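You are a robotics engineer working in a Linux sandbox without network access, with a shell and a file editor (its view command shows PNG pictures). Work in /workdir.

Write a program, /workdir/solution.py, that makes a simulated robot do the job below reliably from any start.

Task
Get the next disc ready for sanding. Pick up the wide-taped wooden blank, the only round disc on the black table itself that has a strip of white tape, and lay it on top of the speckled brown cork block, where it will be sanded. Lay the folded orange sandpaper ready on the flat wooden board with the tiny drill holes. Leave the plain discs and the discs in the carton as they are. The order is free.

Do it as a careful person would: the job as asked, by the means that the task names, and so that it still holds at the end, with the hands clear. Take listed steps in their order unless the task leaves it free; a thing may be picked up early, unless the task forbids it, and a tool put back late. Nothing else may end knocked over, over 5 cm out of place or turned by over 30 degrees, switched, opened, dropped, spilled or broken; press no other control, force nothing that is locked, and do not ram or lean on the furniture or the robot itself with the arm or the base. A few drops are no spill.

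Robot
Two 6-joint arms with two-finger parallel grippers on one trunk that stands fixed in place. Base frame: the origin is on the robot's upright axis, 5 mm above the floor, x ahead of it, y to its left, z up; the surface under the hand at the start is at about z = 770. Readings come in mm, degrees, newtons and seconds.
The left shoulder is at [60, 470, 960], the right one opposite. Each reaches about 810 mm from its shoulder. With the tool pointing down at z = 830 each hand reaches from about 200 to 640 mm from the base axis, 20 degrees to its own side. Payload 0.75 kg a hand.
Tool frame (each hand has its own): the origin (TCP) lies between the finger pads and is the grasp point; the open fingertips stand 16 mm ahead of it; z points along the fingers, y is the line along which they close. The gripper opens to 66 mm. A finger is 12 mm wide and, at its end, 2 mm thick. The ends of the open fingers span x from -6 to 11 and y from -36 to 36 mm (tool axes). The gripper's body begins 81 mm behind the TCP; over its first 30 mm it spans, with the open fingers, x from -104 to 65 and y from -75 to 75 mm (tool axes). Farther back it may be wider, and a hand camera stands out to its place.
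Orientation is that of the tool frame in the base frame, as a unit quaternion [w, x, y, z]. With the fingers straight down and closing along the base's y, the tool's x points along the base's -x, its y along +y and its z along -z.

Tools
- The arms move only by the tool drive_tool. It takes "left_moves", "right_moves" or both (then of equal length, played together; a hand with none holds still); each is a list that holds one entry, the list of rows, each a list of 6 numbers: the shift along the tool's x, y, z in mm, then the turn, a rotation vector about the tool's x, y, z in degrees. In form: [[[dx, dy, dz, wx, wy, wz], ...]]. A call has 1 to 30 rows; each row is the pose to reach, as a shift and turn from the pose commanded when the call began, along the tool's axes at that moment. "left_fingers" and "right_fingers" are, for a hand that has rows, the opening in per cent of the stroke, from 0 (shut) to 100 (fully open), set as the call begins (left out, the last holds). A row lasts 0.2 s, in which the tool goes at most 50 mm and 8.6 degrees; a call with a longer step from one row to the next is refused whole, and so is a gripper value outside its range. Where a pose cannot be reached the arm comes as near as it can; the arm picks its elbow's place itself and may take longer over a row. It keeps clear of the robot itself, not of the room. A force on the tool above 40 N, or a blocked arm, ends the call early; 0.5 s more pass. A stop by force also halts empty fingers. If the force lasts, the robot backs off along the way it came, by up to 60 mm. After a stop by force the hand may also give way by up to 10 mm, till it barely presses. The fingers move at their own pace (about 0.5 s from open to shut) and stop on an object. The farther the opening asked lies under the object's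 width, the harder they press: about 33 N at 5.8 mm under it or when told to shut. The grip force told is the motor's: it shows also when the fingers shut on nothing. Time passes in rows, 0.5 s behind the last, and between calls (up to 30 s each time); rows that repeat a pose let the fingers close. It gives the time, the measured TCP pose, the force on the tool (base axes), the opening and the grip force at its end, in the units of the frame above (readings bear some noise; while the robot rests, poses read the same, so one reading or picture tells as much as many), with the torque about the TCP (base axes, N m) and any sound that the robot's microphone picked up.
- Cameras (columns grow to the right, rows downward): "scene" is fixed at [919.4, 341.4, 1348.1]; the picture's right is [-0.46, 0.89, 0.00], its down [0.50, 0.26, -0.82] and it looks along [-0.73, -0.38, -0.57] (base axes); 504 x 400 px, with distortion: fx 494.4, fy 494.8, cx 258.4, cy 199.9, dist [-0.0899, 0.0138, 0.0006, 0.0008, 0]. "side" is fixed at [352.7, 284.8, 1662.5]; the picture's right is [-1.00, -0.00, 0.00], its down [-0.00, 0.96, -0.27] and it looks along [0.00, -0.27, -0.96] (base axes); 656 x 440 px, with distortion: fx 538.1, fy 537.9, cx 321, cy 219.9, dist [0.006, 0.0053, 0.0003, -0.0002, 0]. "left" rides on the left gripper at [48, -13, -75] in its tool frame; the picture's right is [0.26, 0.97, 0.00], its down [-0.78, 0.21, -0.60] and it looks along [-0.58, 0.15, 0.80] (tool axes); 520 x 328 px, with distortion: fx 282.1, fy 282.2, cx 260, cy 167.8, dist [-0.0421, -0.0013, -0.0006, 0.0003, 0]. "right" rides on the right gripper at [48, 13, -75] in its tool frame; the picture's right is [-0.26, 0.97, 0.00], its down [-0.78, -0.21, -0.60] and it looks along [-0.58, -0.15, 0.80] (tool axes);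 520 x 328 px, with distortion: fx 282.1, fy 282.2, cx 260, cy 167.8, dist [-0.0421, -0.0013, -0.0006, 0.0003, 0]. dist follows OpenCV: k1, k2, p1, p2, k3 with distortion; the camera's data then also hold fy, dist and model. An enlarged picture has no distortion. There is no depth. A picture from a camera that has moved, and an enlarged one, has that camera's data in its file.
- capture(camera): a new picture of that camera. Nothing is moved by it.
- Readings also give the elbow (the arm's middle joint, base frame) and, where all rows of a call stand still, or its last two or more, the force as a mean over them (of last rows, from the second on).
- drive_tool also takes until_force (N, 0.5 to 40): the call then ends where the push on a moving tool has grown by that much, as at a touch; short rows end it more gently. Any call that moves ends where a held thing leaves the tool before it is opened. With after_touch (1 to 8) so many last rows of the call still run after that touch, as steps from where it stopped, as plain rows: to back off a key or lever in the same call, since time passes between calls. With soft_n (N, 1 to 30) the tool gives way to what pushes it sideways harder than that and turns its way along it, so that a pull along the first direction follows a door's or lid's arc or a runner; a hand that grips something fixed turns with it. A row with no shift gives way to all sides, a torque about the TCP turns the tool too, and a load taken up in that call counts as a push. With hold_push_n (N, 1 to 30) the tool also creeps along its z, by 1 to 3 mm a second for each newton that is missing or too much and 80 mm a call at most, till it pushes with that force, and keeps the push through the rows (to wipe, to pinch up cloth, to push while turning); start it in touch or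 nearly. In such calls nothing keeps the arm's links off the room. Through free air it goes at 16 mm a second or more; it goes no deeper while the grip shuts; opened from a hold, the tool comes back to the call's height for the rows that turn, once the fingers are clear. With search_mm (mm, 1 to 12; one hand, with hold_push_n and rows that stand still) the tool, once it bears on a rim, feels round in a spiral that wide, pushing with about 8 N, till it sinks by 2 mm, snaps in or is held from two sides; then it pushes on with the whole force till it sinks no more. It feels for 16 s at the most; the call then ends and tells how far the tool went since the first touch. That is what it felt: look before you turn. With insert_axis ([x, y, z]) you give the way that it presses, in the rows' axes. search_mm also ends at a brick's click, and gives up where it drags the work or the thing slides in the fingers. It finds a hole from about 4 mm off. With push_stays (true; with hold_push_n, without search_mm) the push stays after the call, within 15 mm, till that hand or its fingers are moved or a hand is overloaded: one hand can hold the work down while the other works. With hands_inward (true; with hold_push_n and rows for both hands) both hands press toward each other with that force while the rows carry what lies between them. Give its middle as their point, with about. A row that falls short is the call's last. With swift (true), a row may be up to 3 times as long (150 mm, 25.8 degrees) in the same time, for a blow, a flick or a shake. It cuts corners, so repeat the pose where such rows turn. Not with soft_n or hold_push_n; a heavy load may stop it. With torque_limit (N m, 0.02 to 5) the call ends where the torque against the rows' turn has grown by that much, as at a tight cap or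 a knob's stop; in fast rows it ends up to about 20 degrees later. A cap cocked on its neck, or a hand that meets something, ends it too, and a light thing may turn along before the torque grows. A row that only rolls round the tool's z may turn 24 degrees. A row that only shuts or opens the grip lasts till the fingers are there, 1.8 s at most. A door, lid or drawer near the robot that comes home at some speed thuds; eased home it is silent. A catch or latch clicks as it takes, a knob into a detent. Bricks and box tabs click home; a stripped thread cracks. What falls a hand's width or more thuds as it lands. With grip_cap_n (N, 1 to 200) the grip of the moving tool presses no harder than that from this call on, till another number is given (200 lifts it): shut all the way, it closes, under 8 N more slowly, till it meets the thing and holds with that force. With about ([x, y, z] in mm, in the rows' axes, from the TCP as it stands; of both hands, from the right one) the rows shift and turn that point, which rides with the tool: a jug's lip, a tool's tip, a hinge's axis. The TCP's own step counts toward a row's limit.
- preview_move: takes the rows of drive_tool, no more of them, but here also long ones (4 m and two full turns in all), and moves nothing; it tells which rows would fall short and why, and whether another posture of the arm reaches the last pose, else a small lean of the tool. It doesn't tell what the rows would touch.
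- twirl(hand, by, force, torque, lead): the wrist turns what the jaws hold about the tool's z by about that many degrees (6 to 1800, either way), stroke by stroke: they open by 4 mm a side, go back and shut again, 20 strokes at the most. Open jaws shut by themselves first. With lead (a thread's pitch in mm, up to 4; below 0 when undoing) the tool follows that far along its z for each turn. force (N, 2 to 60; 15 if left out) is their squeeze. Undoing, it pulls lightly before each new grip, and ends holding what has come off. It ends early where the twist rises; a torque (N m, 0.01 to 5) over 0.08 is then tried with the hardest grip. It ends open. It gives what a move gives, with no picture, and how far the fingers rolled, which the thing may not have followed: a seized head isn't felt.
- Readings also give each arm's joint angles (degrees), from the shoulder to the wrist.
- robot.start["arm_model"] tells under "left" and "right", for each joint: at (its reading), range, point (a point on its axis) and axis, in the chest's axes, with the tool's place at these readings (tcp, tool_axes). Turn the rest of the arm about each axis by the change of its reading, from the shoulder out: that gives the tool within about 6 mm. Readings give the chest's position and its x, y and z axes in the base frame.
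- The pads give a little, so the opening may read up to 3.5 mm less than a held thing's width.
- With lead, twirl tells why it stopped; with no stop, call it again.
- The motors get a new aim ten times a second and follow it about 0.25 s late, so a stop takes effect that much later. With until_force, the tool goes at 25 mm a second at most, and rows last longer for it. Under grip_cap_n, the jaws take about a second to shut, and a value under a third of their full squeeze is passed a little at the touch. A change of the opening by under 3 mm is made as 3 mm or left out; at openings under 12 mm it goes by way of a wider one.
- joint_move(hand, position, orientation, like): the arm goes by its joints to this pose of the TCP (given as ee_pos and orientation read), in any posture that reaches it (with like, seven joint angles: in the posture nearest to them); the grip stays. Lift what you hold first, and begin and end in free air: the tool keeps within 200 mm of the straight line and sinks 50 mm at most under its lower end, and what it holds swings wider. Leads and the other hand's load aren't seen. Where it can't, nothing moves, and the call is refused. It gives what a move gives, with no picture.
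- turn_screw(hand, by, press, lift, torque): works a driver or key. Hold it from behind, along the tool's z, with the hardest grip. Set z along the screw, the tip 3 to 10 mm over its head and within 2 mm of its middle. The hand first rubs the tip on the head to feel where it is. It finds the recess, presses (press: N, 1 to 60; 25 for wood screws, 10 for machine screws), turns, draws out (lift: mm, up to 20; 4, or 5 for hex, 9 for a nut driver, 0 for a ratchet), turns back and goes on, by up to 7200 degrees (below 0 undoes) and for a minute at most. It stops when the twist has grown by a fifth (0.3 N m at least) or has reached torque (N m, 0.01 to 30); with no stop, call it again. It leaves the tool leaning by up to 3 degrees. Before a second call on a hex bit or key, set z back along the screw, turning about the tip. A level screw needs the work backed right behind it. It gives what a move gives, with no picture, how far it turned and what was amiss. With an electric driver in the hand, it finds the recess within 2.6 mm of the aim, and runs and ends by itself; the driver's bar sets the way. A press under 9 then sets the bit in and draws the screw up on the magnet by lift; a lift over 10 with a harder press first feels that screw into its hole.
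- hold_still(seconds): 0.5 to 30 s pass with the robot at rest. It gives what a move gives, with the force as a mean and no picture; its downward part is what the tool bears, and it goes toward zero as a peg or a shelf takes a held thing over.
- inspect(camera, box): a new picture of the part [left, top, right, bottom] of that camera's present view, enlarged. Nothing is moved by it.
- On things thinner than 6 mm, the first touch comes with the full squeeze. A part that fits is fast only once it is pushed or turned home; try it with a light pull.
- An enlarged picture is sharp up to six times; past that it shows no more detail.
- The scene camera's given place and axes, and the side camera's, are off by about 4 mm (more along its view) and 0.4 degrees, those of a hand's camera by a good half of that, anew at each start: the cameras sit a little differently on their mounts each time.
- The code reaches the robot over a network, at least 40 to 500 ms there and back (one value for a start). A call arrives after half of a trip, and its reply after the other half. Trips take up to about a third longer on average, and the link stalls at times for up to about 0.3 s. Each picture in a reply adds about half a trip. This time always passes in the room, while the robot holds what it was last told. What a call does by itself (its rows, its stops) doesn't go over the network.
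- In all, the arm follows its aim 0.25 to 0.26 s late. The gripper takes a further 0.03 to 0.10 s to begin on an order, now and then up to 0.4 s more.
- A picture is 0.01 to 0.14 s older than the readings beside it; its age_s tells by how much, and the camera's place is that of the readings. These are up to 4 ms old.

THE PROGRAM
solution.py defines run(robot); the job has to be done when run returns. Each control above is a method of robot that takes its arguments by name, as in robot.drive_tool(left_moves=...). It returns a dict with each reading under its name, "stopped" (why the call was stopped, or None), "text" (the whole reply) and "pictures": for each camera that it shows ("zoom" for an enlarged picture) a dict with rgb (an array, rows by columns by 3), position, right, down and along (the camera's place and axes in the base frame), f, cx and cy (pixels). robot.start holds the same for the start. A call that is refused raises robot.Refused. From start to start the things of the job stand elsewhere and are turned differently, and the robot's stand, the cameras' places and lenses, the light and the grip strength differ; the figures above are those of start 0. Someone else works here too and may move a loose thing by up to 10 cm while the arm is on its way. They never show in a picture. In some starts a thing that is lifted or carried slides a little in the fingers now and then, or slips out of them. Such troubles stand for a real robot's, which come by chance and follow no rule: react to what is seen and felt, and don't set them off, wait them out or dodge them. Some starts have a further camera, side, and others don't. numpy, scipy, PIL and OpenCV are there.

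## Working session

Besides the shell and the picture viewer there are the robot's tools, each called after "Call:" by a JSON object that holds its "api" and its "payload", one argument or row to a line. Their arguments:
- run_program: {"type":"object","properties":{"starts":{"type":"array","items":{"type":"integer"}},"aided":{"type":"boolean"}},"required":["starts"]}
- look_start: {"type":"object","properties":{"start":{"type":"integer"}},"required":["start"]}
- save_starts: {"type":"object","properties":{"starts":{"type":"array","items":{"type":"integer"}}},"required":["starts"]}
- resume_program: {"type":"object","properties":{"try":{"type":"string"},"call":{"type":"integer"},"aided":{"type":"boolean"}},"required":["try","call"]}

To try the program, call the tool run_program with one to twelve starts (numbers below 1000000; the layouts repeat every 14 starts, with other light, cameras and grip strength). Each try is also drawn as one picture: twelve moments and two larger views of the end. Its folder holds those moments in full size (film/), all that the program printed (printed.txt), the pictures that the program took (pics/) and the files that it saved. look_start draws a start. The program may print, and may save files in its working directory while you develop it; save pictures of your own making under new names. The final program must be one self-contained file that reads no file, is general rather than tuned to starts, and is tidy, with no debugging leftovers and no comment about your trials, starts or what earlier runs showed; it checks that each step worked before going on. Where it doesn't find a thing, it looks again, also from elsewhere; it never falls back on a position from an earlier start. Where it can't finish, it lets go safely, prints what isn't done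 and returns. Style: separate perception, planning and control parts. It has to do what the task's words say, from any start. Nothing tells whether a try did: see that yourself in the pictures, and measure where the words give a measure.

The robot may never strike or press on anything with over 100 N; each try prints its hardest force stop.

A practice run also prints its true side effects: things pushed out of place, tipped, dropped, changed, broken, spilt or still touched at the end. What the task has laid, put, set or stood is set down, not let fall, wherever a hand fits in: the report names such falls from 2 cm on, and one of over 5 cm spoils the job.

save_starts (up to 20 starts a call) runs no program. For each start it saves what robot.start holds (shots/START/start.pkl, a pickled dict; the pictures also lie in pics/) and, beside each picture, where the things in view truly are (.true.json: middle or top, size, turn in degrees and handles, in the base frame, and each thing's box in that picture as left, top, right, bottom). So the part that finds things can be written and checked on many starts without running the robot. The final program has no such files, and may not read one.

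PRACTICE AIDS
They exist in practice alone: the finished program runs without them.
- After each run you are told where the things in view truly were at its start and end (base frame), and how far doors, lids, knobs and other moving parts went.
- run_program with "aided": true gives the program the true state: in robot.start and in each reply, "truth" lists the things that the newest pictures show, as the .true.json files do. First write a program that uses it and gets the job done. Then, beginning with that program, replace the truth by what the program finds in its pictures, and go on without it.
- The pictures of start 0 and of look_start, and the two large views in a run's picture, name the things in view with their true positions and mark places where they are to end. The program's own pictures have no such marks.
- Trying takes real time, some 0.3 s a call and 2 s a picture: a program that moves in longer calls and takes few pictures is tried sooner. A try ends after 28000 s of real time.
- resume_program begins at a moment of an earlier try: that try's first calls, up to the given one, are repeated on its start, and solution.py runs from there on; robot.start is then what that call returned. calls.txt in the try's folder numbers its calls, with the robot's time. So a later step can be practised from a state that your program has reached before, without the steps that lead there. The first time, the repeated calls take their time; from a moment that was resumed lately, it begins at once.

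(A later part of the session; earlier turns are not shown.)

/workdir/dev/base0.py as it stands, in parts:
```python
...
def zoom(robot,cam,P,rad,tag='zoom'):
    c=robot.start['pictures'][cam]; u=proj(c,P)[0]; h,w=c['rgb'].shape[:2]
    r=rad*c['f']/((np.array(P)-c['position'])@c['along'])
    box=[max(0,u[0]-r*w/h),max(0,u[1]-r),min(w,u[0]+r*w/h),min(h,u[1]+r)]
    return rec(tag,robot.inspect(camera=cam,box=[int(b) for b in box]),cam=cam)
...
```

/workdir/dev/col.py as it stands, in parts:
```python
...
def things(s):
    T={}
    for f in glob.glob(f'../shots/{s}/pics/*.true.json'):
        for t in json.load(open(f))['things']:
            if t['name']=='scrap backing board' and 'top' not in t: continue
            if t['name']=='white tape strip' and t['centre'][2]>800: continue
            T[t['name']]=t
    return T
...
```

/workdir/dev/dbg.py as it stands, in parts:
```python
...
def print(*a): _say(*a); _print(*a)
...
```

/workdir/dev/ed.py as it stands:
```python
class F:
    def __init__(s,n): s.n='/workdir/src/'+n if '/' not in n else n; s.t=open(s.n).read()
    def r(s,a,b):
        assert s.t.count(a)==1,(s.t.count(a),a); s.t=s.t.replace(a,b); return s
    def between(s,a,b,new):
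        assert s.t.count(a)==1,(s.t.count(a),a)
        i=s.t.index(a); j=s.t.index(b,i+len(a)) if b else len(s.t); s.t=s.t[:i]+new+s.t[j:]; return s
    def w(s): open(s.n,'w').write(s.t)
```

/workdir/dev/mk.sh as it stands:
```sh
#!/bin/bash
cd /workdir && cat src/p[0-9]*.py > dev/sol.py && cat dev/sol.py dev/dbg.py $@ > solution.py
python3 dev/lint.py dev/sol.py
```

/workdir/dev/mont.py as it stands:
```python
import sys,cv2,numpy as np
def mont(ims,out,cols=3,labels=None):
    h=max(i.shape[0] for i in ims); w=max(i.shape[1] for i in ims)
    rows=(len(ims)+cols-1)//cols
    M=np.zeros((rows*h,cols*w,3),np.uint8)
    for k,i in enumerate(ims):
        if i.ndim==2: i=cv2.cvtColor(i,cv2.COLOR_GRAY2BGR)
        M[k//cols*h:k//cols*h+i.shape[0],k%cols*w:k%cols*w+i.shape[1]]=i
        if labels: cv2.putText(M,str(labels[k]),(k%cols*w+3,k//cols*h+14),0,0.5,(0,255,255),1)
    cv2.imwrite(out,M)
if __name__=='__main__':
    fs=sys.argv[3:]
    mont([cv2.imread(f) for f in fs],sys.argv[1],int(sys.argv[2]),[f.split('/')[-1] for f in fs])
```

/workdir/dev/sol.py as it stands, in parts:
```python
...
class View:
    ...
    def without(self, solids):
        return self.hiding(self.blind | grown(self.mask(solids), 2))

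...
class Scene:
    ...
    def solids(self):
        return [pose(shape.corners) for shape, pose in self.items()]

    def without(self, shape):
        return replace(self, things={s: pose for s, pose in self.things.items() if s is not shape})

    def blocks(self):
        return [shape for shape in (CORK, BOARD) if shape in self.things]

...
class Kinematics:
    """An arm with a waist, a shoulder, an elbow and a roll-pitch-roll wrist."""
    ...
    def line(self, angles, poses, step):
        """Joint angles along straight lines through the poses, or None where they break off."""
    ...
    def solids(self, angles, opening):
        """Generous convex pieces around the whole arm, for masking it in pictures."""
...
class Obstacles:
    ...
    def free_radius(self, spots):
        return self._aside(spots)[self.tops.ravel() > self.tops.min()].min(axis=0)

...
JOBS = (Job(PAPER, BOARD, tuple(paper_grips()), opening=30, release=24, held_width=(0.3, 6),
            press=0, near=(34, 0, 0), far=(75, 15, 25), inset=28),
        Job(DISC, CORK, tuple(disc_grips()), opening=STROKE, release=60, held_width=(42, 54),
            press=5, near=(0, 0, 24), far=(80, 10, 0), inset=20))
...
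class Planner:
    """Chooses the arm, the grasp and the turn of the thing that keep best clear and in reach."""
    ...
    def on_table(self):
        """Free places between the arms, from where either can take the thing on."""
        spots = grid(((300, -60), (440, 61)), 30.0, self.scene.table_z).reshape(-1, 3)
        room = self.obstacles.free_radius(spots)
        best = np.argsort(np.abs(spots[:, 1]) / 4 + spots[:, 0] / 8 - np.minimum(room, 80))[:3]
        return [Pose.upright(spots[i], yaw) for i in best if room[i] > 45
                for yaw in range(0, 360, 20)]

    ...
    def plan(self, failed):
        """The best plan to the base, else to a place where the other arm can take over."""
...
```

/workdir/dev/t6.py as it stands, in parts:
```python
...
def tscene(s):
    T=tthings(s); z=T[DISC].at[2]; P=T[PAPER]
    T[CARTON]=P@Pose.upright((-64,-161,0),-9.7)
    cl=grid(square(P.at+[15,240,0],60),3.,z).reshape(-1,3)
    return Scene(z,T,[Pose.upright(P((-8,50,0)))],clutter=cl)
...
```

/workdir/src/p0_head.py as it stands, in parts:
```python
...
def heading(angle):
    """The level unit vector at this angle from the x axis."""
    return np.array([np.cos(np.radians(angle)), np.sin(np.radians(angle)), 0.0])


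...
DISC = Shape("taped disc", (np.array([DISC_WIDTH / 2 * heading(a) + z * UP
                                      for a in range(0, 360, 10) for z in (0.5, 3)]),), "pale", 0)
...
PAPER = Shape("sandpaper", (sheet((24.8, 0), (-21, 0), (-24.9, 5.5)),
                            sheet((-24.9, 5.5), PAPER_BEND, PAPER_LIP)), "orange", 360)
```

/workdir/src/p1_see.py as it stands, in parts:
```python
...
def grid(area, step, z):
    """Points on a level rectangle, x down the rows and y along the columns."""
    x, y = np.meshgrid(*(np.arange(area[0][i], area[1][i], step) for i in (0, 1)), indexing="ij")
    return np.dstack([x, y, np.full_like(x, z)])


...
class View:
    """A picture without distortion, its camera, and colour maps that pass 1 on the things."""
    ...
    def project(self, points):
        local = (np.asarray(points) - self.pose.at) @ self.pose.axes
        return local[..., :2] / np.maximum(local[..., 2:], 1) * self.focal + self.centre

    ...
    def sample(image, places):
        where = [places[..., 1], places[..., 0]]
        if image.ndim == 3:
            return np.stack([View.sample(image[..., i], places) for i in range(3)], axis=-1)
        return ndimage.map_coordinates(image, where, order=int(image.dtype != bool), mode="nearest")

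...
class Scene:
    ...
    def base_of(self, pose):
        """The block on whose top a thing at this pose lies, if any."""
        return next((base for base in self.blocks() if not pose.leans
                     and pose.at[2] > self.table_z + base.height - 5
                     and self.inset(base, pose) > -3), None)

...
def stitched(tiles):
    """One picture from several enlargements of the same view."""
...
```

```bash
cd /workdir/runs && python3 -c "
import cv2,numpy as np
for out,pair in (('a',(109862,411046)),('b',(92395,407088))):
    cv2.imwrite(f'/tmp/f{out}.png',np.vstack([cv2.imread(f'022_start{s}/film.png')[:600] for s in pair]))
"; cut -c1-60 022_start411046/calls.txt | awk '{printf "%s:%s:%s ", $1,$2,$4}'; echo; echo; cut -c1-60 022_start407088/calls.txt | awk '{printf "%s:%s:%s ", $1,$2,$4}'; echo; echo; cut -c1-60 022_start92395/calls.txt | awk '{printf "%s:%s:%s ", $1,$2,$4}'
```

```text
1:1.9:joint_move 2:3.8:joint_move 3:4.0:inspect 4:4.3:inspect 5:4.6:inspect 6:4.8:inspect 7:14.6:joint_move 8:17.4:drive_tool 9:17.6:capture 10:18.1:inspect 11:20.7:drive_tool 12:20.9:capture 13:22.7:drive_tool 14:25.2:drive_tool 15:26.6:drive_tool 16:28.9:drive_tool 17:33.0:drive_tool 18:33.2:inspect 19:33.4:capture 20:35.6:drive_tool 21:37.5:drive_tool 22:38.9:drive_tool 23:41.2:drive_tool 24:43.7:drive_tool 25:45.1:drive_tool 26:47.4:joint_move 27:47.6:inspect 28:47.9:inspect 29:48.1:inspect 30:48.4:inspect 31:54.7:joint_move 32:57.6:drive_tool 33:57.8:capture 34:58.3:inspect 35:60.9:drive_tool 36:61.0:capture 37:63.8:drive_tool 38:65.3:drive_tool 39:68.2:drive_tool 40:71.5:drive_tool 41:73.7:drive_tool 42:75.6:drive_tool 43:77.2:drive_tool 44:79.3:drive_tool 45:81.8:drive_tool 46:83.1:drive_tool 47:85.3:joint_move 48:85.4:inspect 49:85.9:inspect 50:86.2:inspect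 51:86.4:inspect 52:92.9:joint_move 53:95.8:drive_tool 54:96.0:capture 55:96.4:inspect 56:99.0:drive_tool 57:99.2:capture 58:102.0:drive_tool 59:103.4:drive_tool 60:105.1:drive_tool 61:108.8:drive_tool 62:109.0:inspect 63:109.3:capture 64:111.0:drive_tool 65:112.9:drive_tool 66:114.4:drive_tool 67:116.5:drive_tool 68:118.9:drive_tool 69:120.4:drive_tool 70:122.1:joint_move 71:122.3:inspect 72:122.6:inspect 73:122.9:inspect 74:123.1:inspect 

1:1.6:joint_move 2:3.7:joint_move 3:3.8:inspect 4:3.9:inspect 5:4.0:inspect 6:4.1:inspect 7:12.8:joint_move 8:15.5:drive_tool 9:15.6:capture 10:16.0:inspect 11:18.2:drive_tool 12:18.3:capture 13:20.0:drive_tool 14:22.4:drive_tool 15:23.8:drive_tool 16:25.7:drive_tool 17:29.9:drive_tool 18:30.0:inspect 19:30.1:capture 20:32.1:drive_tool 21:33.9:drive_tool 22:35.7:drive_tool 23:37.9:drive_tool 24:40.2:drive_tool 25:41.6:drive_tool 26:44.0:joint_move 27:44.1:inspect 28:44.1:inspect 29:44.2:inspect 30:44.3:inspect 31:48.5:joint_move 32:51.2:drive_tool 33:51.3:capture 34:51.6:inspect 35:53.6:drive_tool 36:56.0:drive_tool 37:57.2:drive_tool 38:58.8:joint_move 39:58.9:inspect 40:59.0:inspect 41:59.1:inspect 42:59.2:inspect 43:64.2:joint_move 44:67.0:drive_tool 45:67.1:capture 46:67.4:inspect 47:69.6:drive_tool 48:69.7:capture 49:72.3:drive_tool 50:73.7:drive_tool 51:76.1:drive_tool 52:78.9:drive_tool 53:80.5:drive_tool 54:82.5:drive_tool 55:84.8:drive_tool 56:86.2:drive_tool 57:88.9:joint_move 58:89.0:inspect 59:89.0:inspect 60:89.2:inspect 61:89.2:inspect 

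1:1.8:joint_move 2:3.8:joint_move 3:4.1:inspect 4:4.4:inspect 5:4.7:inspect 6:5.0:inspect 7:15.4:joint_move 8:18.3:drive_tool 9:18.5:capture 10:19.1:inspect 11:21.8:drive_tool 12:22.0:capture 13:24.0:drive_tool 14:26.5:drive_tool 15:28.1:drive_tool 16:30.1:drive_tool 17:34.1:drive_tool 18:34.3:inspect 19:34.6:capture 20:36.6:drive_tool 21:38.7:drive_tool 22:40.3:drive_tool 23:42.6:drive_tool 24:45.1:drive_tool 25:46.6:drive_tool 26:50.8:joint_move 27:51.1:inspect 28:51.5:inspect 29:51.8:inspect 30:52.1:inspect 31:58.2:joint_move 32:61.1:drive_tool 33:61.3:capture 34:61.9:inspect 35:64.4:drive_tool 36:64.7:capture 37:67.5:drive_tool 38:69.1:drive_tool 39:70.6:drive_tool 40:72.5:drive_tool 41:76.4:drive_tool 42:78.1:drive_tool 43:80.3:drive_tool 44:82.8:drive_tool 45:84.2:drive_tool 46:86.0:joint_move 47:86.3:inspect 48:86.6:inspect 49:86.9:inspect 50:87.2:inspect 51:92.6:joint_move 52:95.6:drive_tool 53:95.8:capture 54:96.3:inspect 55:99.0:drive_tool 56:99.2:capture 57:102.3:drive_tool 58:103.8:drive_tool 59:105.8:drive_tool 60:107.8:drive_tool 61:108.1:inspect 62:109.8:drive_tool 63:111.7:drive_tool 64:111.9:inspect 65:112.2:inspect 66:112.5:inspect 67:112.9:inspect 68:114.6:drive_tool 69:116.6:drive_tool 70:116.8:capture 71:119.0:drive_tool 72:120.7:drive_tool 73:122.8:drive_tool 74:125.3:drive_tool 75:126.7:drive_tool 76:129.5:joint_move 77:129.7:inspect 78:130.1:inspect 79:130.4:inspect 80:130.7:inspect 
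```

View /tmp/fa.png

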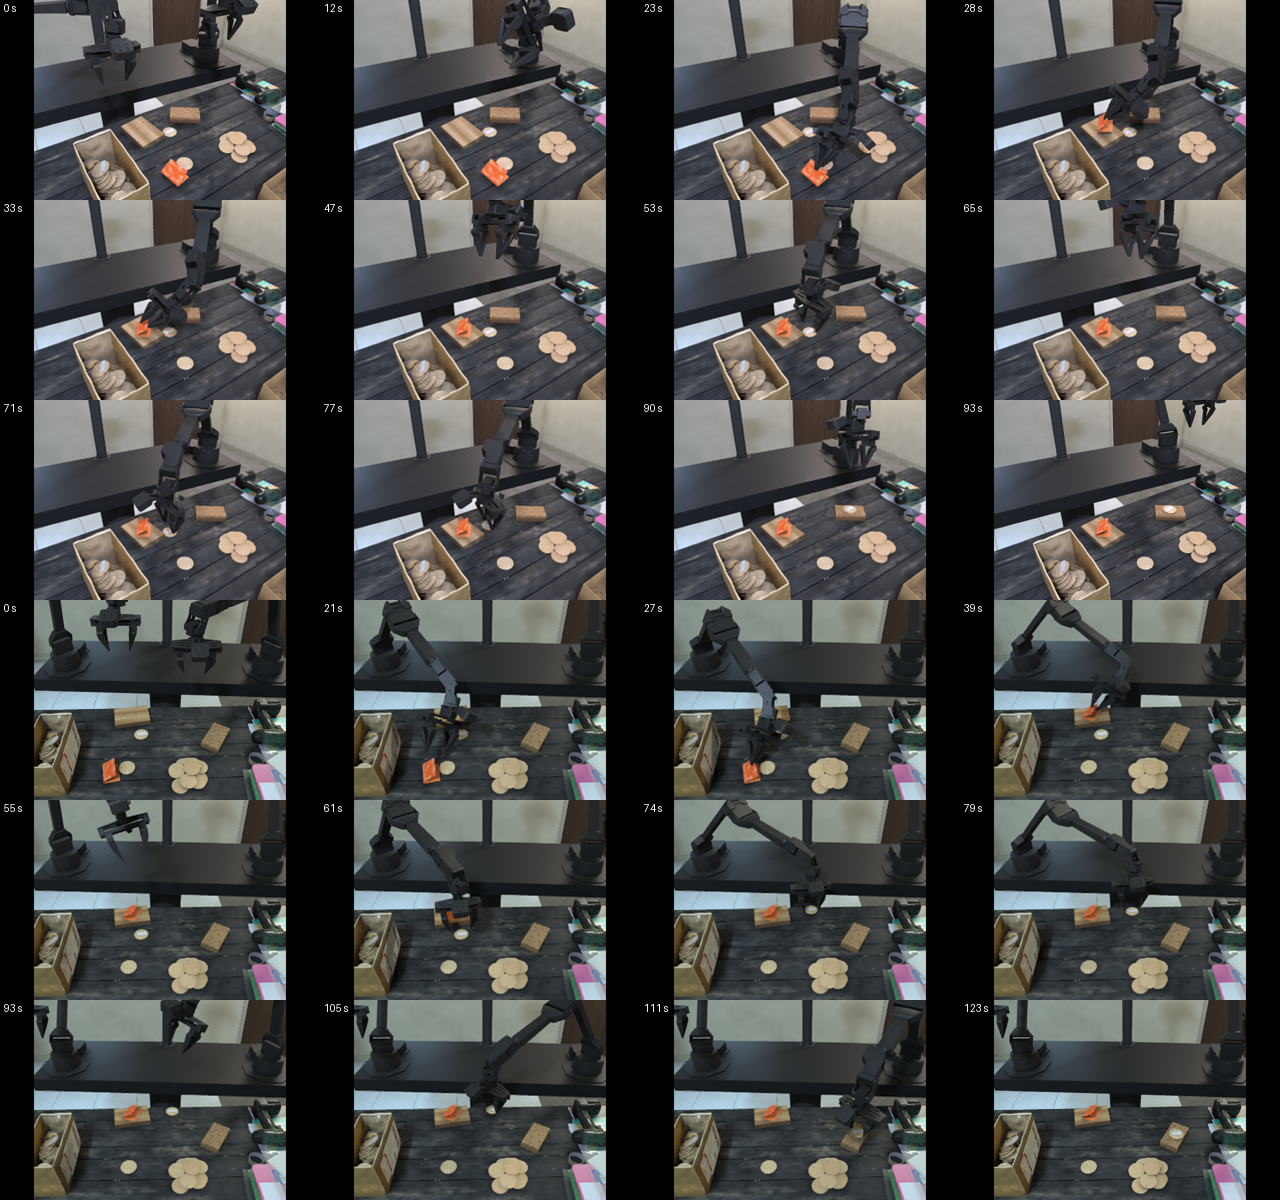

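View /tmp/fb.png

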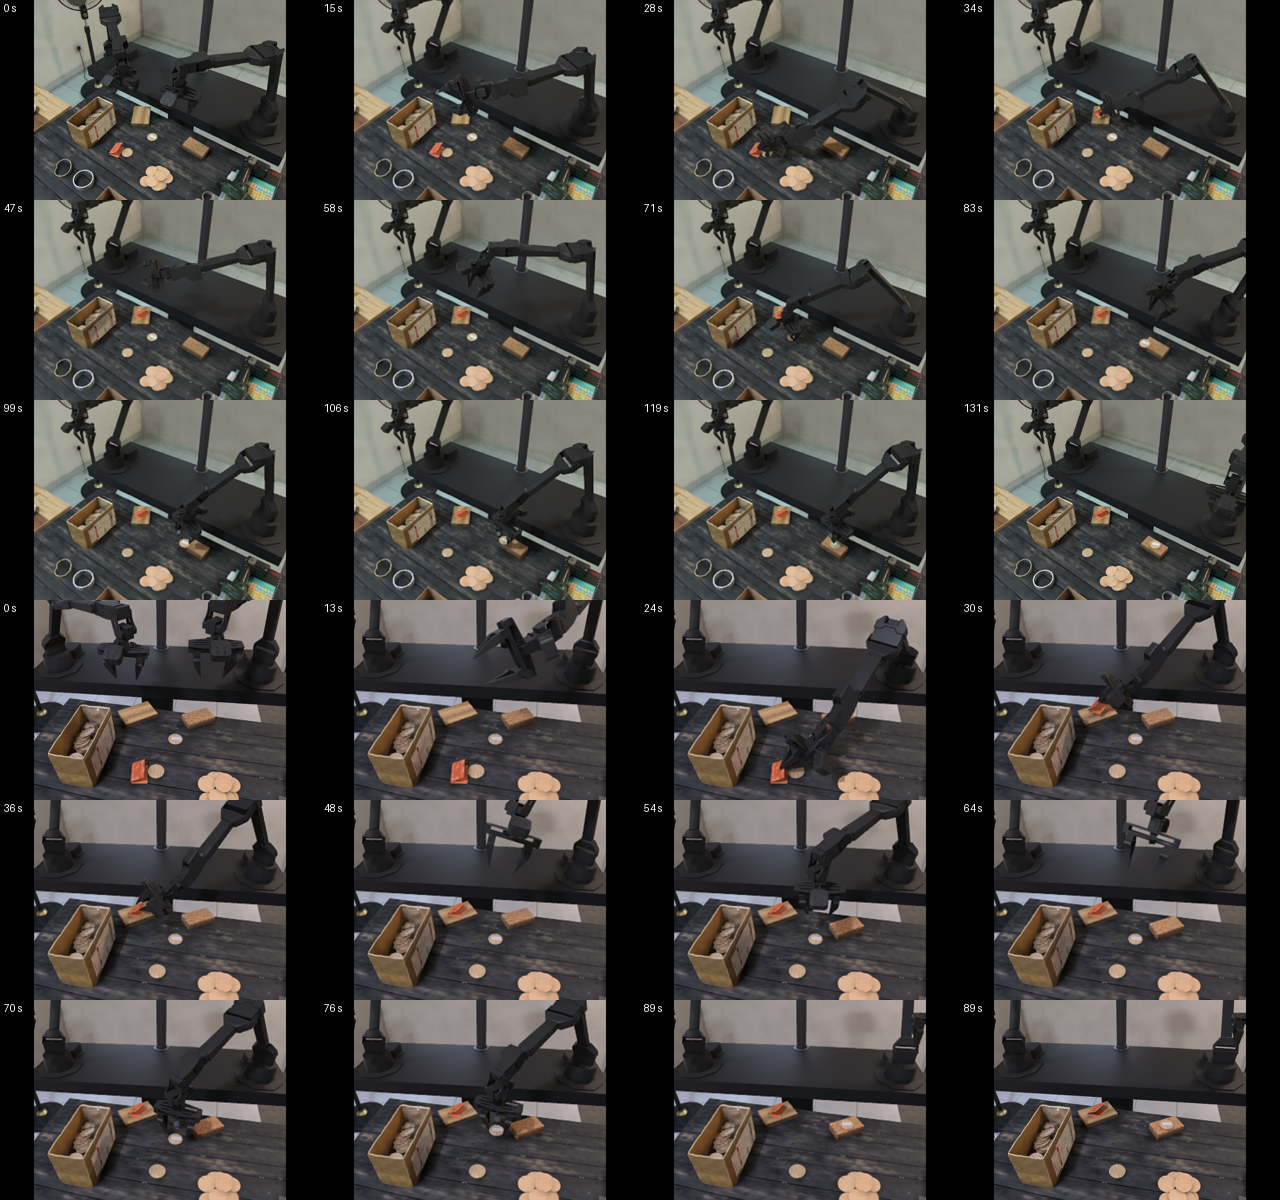

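```bash
cd /workdir/dev && ls ../runs/022_start411046/pics | grep zoom.png | tr '\n' ' '; cat > k20.py <<'EOF'
from dv import *
from PIL import Image
def pic(f):
    d=json.load(open(f+'.json')); d['rgb']=np.array(Image.open(f+'.png').convert('RGB')); return d
R='/workdir/runs/022_start411046/pics/'
zs=sorted(f[:-4] for f in glob.glob(R+'*zoom.png'))
print(json.load(open(zs[0]+'.json')))
tiles=[pic(f) for f in zs[11:15]]
P=stitched(tiles); v=View(P,782.)
g=grid(np.array([[200,-250.],[560,300]]),0.7,782.)
im=np.uint8(View.sample(P['rgb'].astype(np.float32),v.project(g)))[...,::-1].copy()
for x in range(200,560,20):
    r=int((x-200)/0.7); cv2.line(im,(0,r),(12,r),(0,255,255)); cv2.putText(im,str(x),(14,r+4),0,0.4,(0,255,255))
cv2.imwrite('/tmp/top.png',im)
EOF
python3 k20.py
```

```text
003_zoom.png 004_zoom.png 005_zoom.png 006_zoom.png 011_zoom.png 022_zoom.png 033_zoom.png 034_zoom.png 035_zoom.png 036_zoom.png 041_zoom.png 060_zoom.png 061_zoom.png 062_zoom.png 063_zoom.png 068_zoom.png 077_zoom.png 088_zoom.png 089_zoom.png 090_zoom.png 091_zoom.png {'position': [1011.4, 43.6, 1385.4], 'right': [-0.0642, 0.9979, 0.0], 'down': [0.6093, 0.0392, -0.792], 'along': [-0.7904, -0.0508, -0.6105], 'f': 859.2, 'cx': 499.9, 'cy': 384.2, 'age_s': 0.071}
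```

View /tmp/top.png

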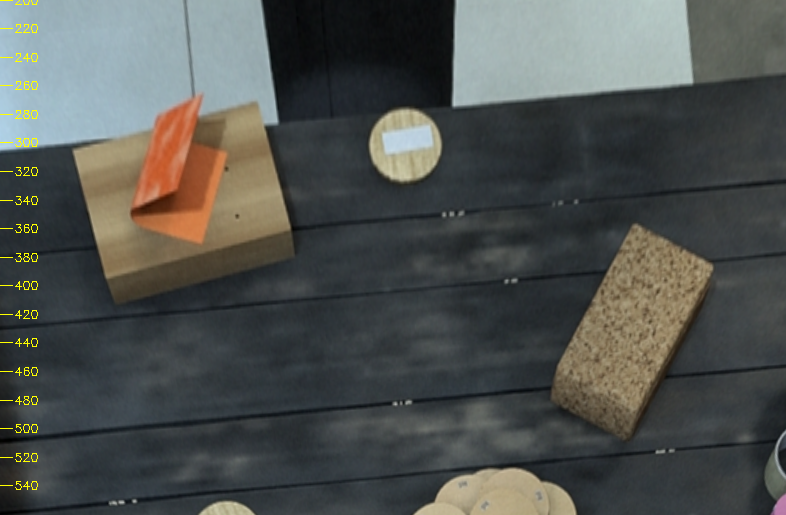

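```bash
cd /workdir && md5sum solution.py dev/sol.py && PYTHONPATH=dev python3 - <<'EOF'
from ed import F
F('p2_plan.py').r('''        """Free places between the arms, from where either can take the thing on."""
        spots = grid(((300, -60), (440, 61)), 30.0, self.scene.table_z).reshape(-1, 3)
''','''        """Free places between the arms, farther from the table's edge than other things stand."""
        fronts = [solid[:, 0].min() for solid in self.scene.without(self.job.shape).solids()]
        near = max(min(fronts, default=300) + 45, 300)
        spots = grid(((near, -60), (near + 140, 61)), 30.0, self.scene.table_z).reshape(-1, 3)
''').w()
EOF
dev/mk.sh; cp dev/sol.py solution.py; python3 dev/lint.py dev/sol.py x; cat dev/t6.py
```

```text
ce1323a878fa766e2fc55bb370fb6fbf  solution.py
ce1323a878fa766e2fc55bb370fb6fbf  dev/sol.py
unused ['run']
unused methods []
long []
from dv import *
def tscene(s):
    T=tthings(s); z=T[DISC].at[2]; P=T[PAPER]
    T[CARTON]=P@Pose.upright((-64,-161,0),-9.7)
    cl=grid(square(P.at+[15,240,0],60),3.,z).reshape(-1,3)
    return Scene(z,T,[Pose.upright(P((-8,50,0)))],clutter=cl)
if __name__=='__main__':
  for s in range(14):
    d=pickle.load(open(f'../shots/{s}/start.pkl','rb')); sc=tscene(s)
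    arms={k:Kinematics(d,k) for k in('left','right')}
    if s<2:
      for k,a in arms.items():
        q=np.array(d[k+'_joint angles'])[JOINTS]; print(a.tool(q).gap(rpose(d,k)),a.nearest(rpose(d,k),q)-q)
    for job in JOBS:
        t=time.time(); pl=Planner(job,sc,arms); p=pl.plan([])
        if p is None: print(s,job.shape.name,'NONE'); continue
        g=sc.things[job.shape]@p.grip; K=arms[p.side]; q=K.nearest(g,p.angles); z=p.grip.axes[:,2]
        q2=K.line(q,pl.carry(g,p.grip,p.goal)+[p.goal@p.grip],30)[-1]
        print(s,job.shape.name[:5],p.side,'cost %.1f az %.0f dip %.0f'%(p.cost,bearing(z) if job.shape is PAPER else p.grip.yaw,-np.degrees(np.arcsin(z[2]))),q.round(),q2.round(),'clr %.0f %.0f'%tuple(pl.obstacles.clearance(K,x,job.opening,l) for x,l in((q,sc.table_z),(q2,p.goal.at[2]))),'goalz %.0f'%(p.goal.at[2]-sc.table_z),'%.1fs'%(time.time()-t))
        sc.things[job.shape]=p.goal
```

```bash
cd /workdir/dev && cat > k21.py <<'EOF'
from t6 import *
ref=tscene(6)
for s in range(14):
    d=pickle.load(open(f'../shots/{s}/start.pkl','rb')); sc=tscene(s)
    arms={k:Kinematics(d,k) for k in('left','right')}
    n=heading(5+sc.things[PAPER].yaw-ref.things[PAPER].yaw); edge=sc.things[DISC].at@n-148
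    out=[]
    for job in JOBS:
        pl=Planner(job,sc,arms); spots=pl.on_table()
        margin=min([g.at@n-edge for g in spots],default=np.nan)
        direct=pl.plan([])
        pl.on_base=lambda:[]
        p=pl.plan([]); q=None
        if p:
            s2=replace(sc,things={**sc.things,job.shape:p.goal}); q=Planner(job,s2,arms).plan([])
        out.append(f"{job.shape.name[:5]} edge {margin:.0f} direct {direct and (direct.side,round(float(direct.cost),1),sc.base_of(direct.goal) is job.base)} relay {p and p.side} -> {q and (q.side,sc.base_of(q.goal) is job.base)}")
        sc.things[job.shape]=direct.goal
    print(s,' | '.join(out),flush=True)
EOF
python3 k21.py
```

```text
0 sandp edge 209 direct ('left', 8.4, True) relay right -> ('left', True) | taped edge 149 direct ('left', 0.7, True) relay left -> ('left', True)
1 sandp edge nan direct ('right', 10.3, True) relay None -> None | taped edge 156 direct ('left', 0.5, True) relay left -> ('left', True)
2 sandp edge 81 direct ('right', 4.5, True) relay right -> ('left', True) | taped edge 111 direct ('right', 0.5, True) relay right -> ('left', True)
3 sandp edge nan direct ('right', 5.3, True) relay None -> None | taped edge 116 direct ('left', 1.2, True) relay right -> ('left', True)
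4 sandp edge nan direct ('left', 2.6, True) relay None -> None | taped edge nan direct ('left', 0.4, True) relay None -> None
5 sandp edge 203 direct ('left', 2.9, True) relay left -> ('left', True) | taped edge 85 direct ('left', 0.1, True) relay left -> ('left', True)
6 sandp edge 58 direct ('right', 3.9, True) relay right -> ('left', True) | taped edge 58 direct ('right', 9.6, False) relay right -> ('left', True)
7 sandp edge 29 direct ('right', 5.1, True) relay right -> ('right', True) | taped edge 33 direct ('left', 1.4, True) relay right -> ('left', True)
8 sandp edge 24 direct ('left', 2.5, True) relay left -> ('left', True) | taped edge 24 direct ('left', 0.2, True) relay left -> ('left', True)
9 sandp edge 185 direct ('left', 3.0, True) relay left -> ('left', True) | taped edge 126 direct ('left', 0.2, True) relay left -> ('left', True)
10 sandp edge 125 direct ('left', 2.2, True) relay left -> ('left', True) | taped edge 153 direct ('left', 0.1, True) relay left -> ('left', True)
11 sandp edge 83 direct ('left', 4.6, True) relay left -> ('left', True) | taped edge 143 direct ('left', 0.2, True) relay left -> ('left', True)
12 sandp edge 221 direct ('right', 6.9, True) relay right -> ('right', True) | taped edge 128 direct ('left', 0.9, True) relay right -> ('left', True)
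13 sandp edge 183 direct ('left', 4.1, True) relay left -> ('left', True) | taped edge 95 direct ('left', 0.2, True) relay left -> ('left', True)
```

```bash
cd /workdir && PYTHONPATH=dev python3 - <<'EOF'
from ed import F
F('p2_plan.py').between('''        """Free places between the arms, farther''','''        best = np.argsort(np.abs(spots''','''        """Free places between the arms, farther from the table's edge than a block stands."""
        spots = grid(((300, -60), (451, 61)), 30.0, self.scene.table_z).reshape(-1, 3)
        inward = self.scene.seams[0]
        front = min((self.scene.things[b].at @ inward for b in self.scene.blocks()), default=0)
        room = self.obstacles.free_radius(spots) * (spots @ inward > front + 10)
''').w()
EOF
dev/mk.sh; cp dev/sol.py solution.py; python3 dev/lint.py dev/sol.py x; grep -n -A11 "def on_table" solution.py
cd dev && sed -i 's/^    out=\[\]/    out=[]; sc.seams=(n,())/' k21.py && python3 k21.py
```

```text
unused ['run']
unused methods []
long []
1075:    def on_table(self):
1076-        """Free places between the arms, farther from the table's edge than a block stands."""
1077-        spots = grid(((300, -60), (451, 61)), 30.0, self.scene.table_z).reshape(-1, 3)
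1078-        inward = self.scene.seams[0]
1079-        front = min((self.scene.things[b].at @ inward for b in self.scene.blocks()), default=0)
1080-        room = self.obstacles.free_radius(spots) * (spots @ inward > front + 10)
1081-        best = np.argsort(np.abs(spots[:, 1]) / 4 + spots[:, 0] / 8 - np.minimum(room, 80))[:3]
1082-        return [Pose.upright(spots[i], yaw) for i in best if room[i] > 45
1083-                for yaw in range(0, 360, 20)]
1084-
1085-    def carry(self, tool, grip, goal):
1086-        """The tool's poses that lift a held thing and bring it, low, over its goal."""
0 sandp edge 213 direct ('left', 8.4, True) relay left -> ('left', True) | taped edge 183 direct ('left', 0.7, True) relay left -> ('left', True)
1 sandp edge 198 direct ('right', 10.3, True) relay right -> ('left', True) | taped edge 162 direct ('left', 0.5, True) relay left -> ('left', True)
2 sandp edge 201 direct ('right', 4.5, True) relay right -> ('right', True) | taped edge 171 direct ('right', 0.5, True) relay right -> ('left', True)
3 sandp edge 178 direct ('right', 5.3, True) relay right -> ('left', True) | taped edge 114 direct ('left', 1.2, True) relay right -> ('left', True)
4 sandp edge nan direct ('left', 2.6, True) relay None -> None | taped edge nan direct ('left', 0.4, True) relay None -> None
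5 sandp edge 219 direct ('left', 2.9, True) relay left -> ('left', True) | taped edge 130 direct ('left', 0.1, True) relay left -> ('left', True)
6 sandp edge 79 direct ('right', 3.9, True) relay right -> ('left', True) | taped edge 79 direct ('right', 9.7, False) relay right -> ('left', True)
7 sandp edge 84 direct ('right', 5.1, True) relay right -> ('left', True) | taped edge 91 direct ('left', 1.4, True) relay right -> ('left', True)
8 sandp edge 58 direct ('left', 2.5, True) relay left -> ('left', True) | taped edge 65 direct ('left', 0.2, True) relay left -> ('left', True)
9 sandp edge 185 direct ('left', 3.0, True) relay left -> ('left', True) | taped edge 126 direct ('left', 0.2, True) relay left -> ('left', True)
10 sandp edge 157 direct ('left', 2.2, True) relay left -> ('left', True) | taped edge 155 direct ('left', 0.1, True) relay left -> ('left', True)
11 sandp edge 217 direct ('left', 4.6, True) relay left -> ('left', True) | taped edge 129 direct ('left', 0.2, True) relay left -> ('left', True)
12 sandp edge 188 direct ('right', 6.9, True) relay right -> ('right', True) | taped edge 181 direct ('left', 0.9, True) relay left -> ('left', True)
13 sandp edge 183 direct ('left', 4.1, True) relay left -> ('left', True) | taped edge 95 direct ('left', 0.2, True) relay left -> ('left', True)
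```

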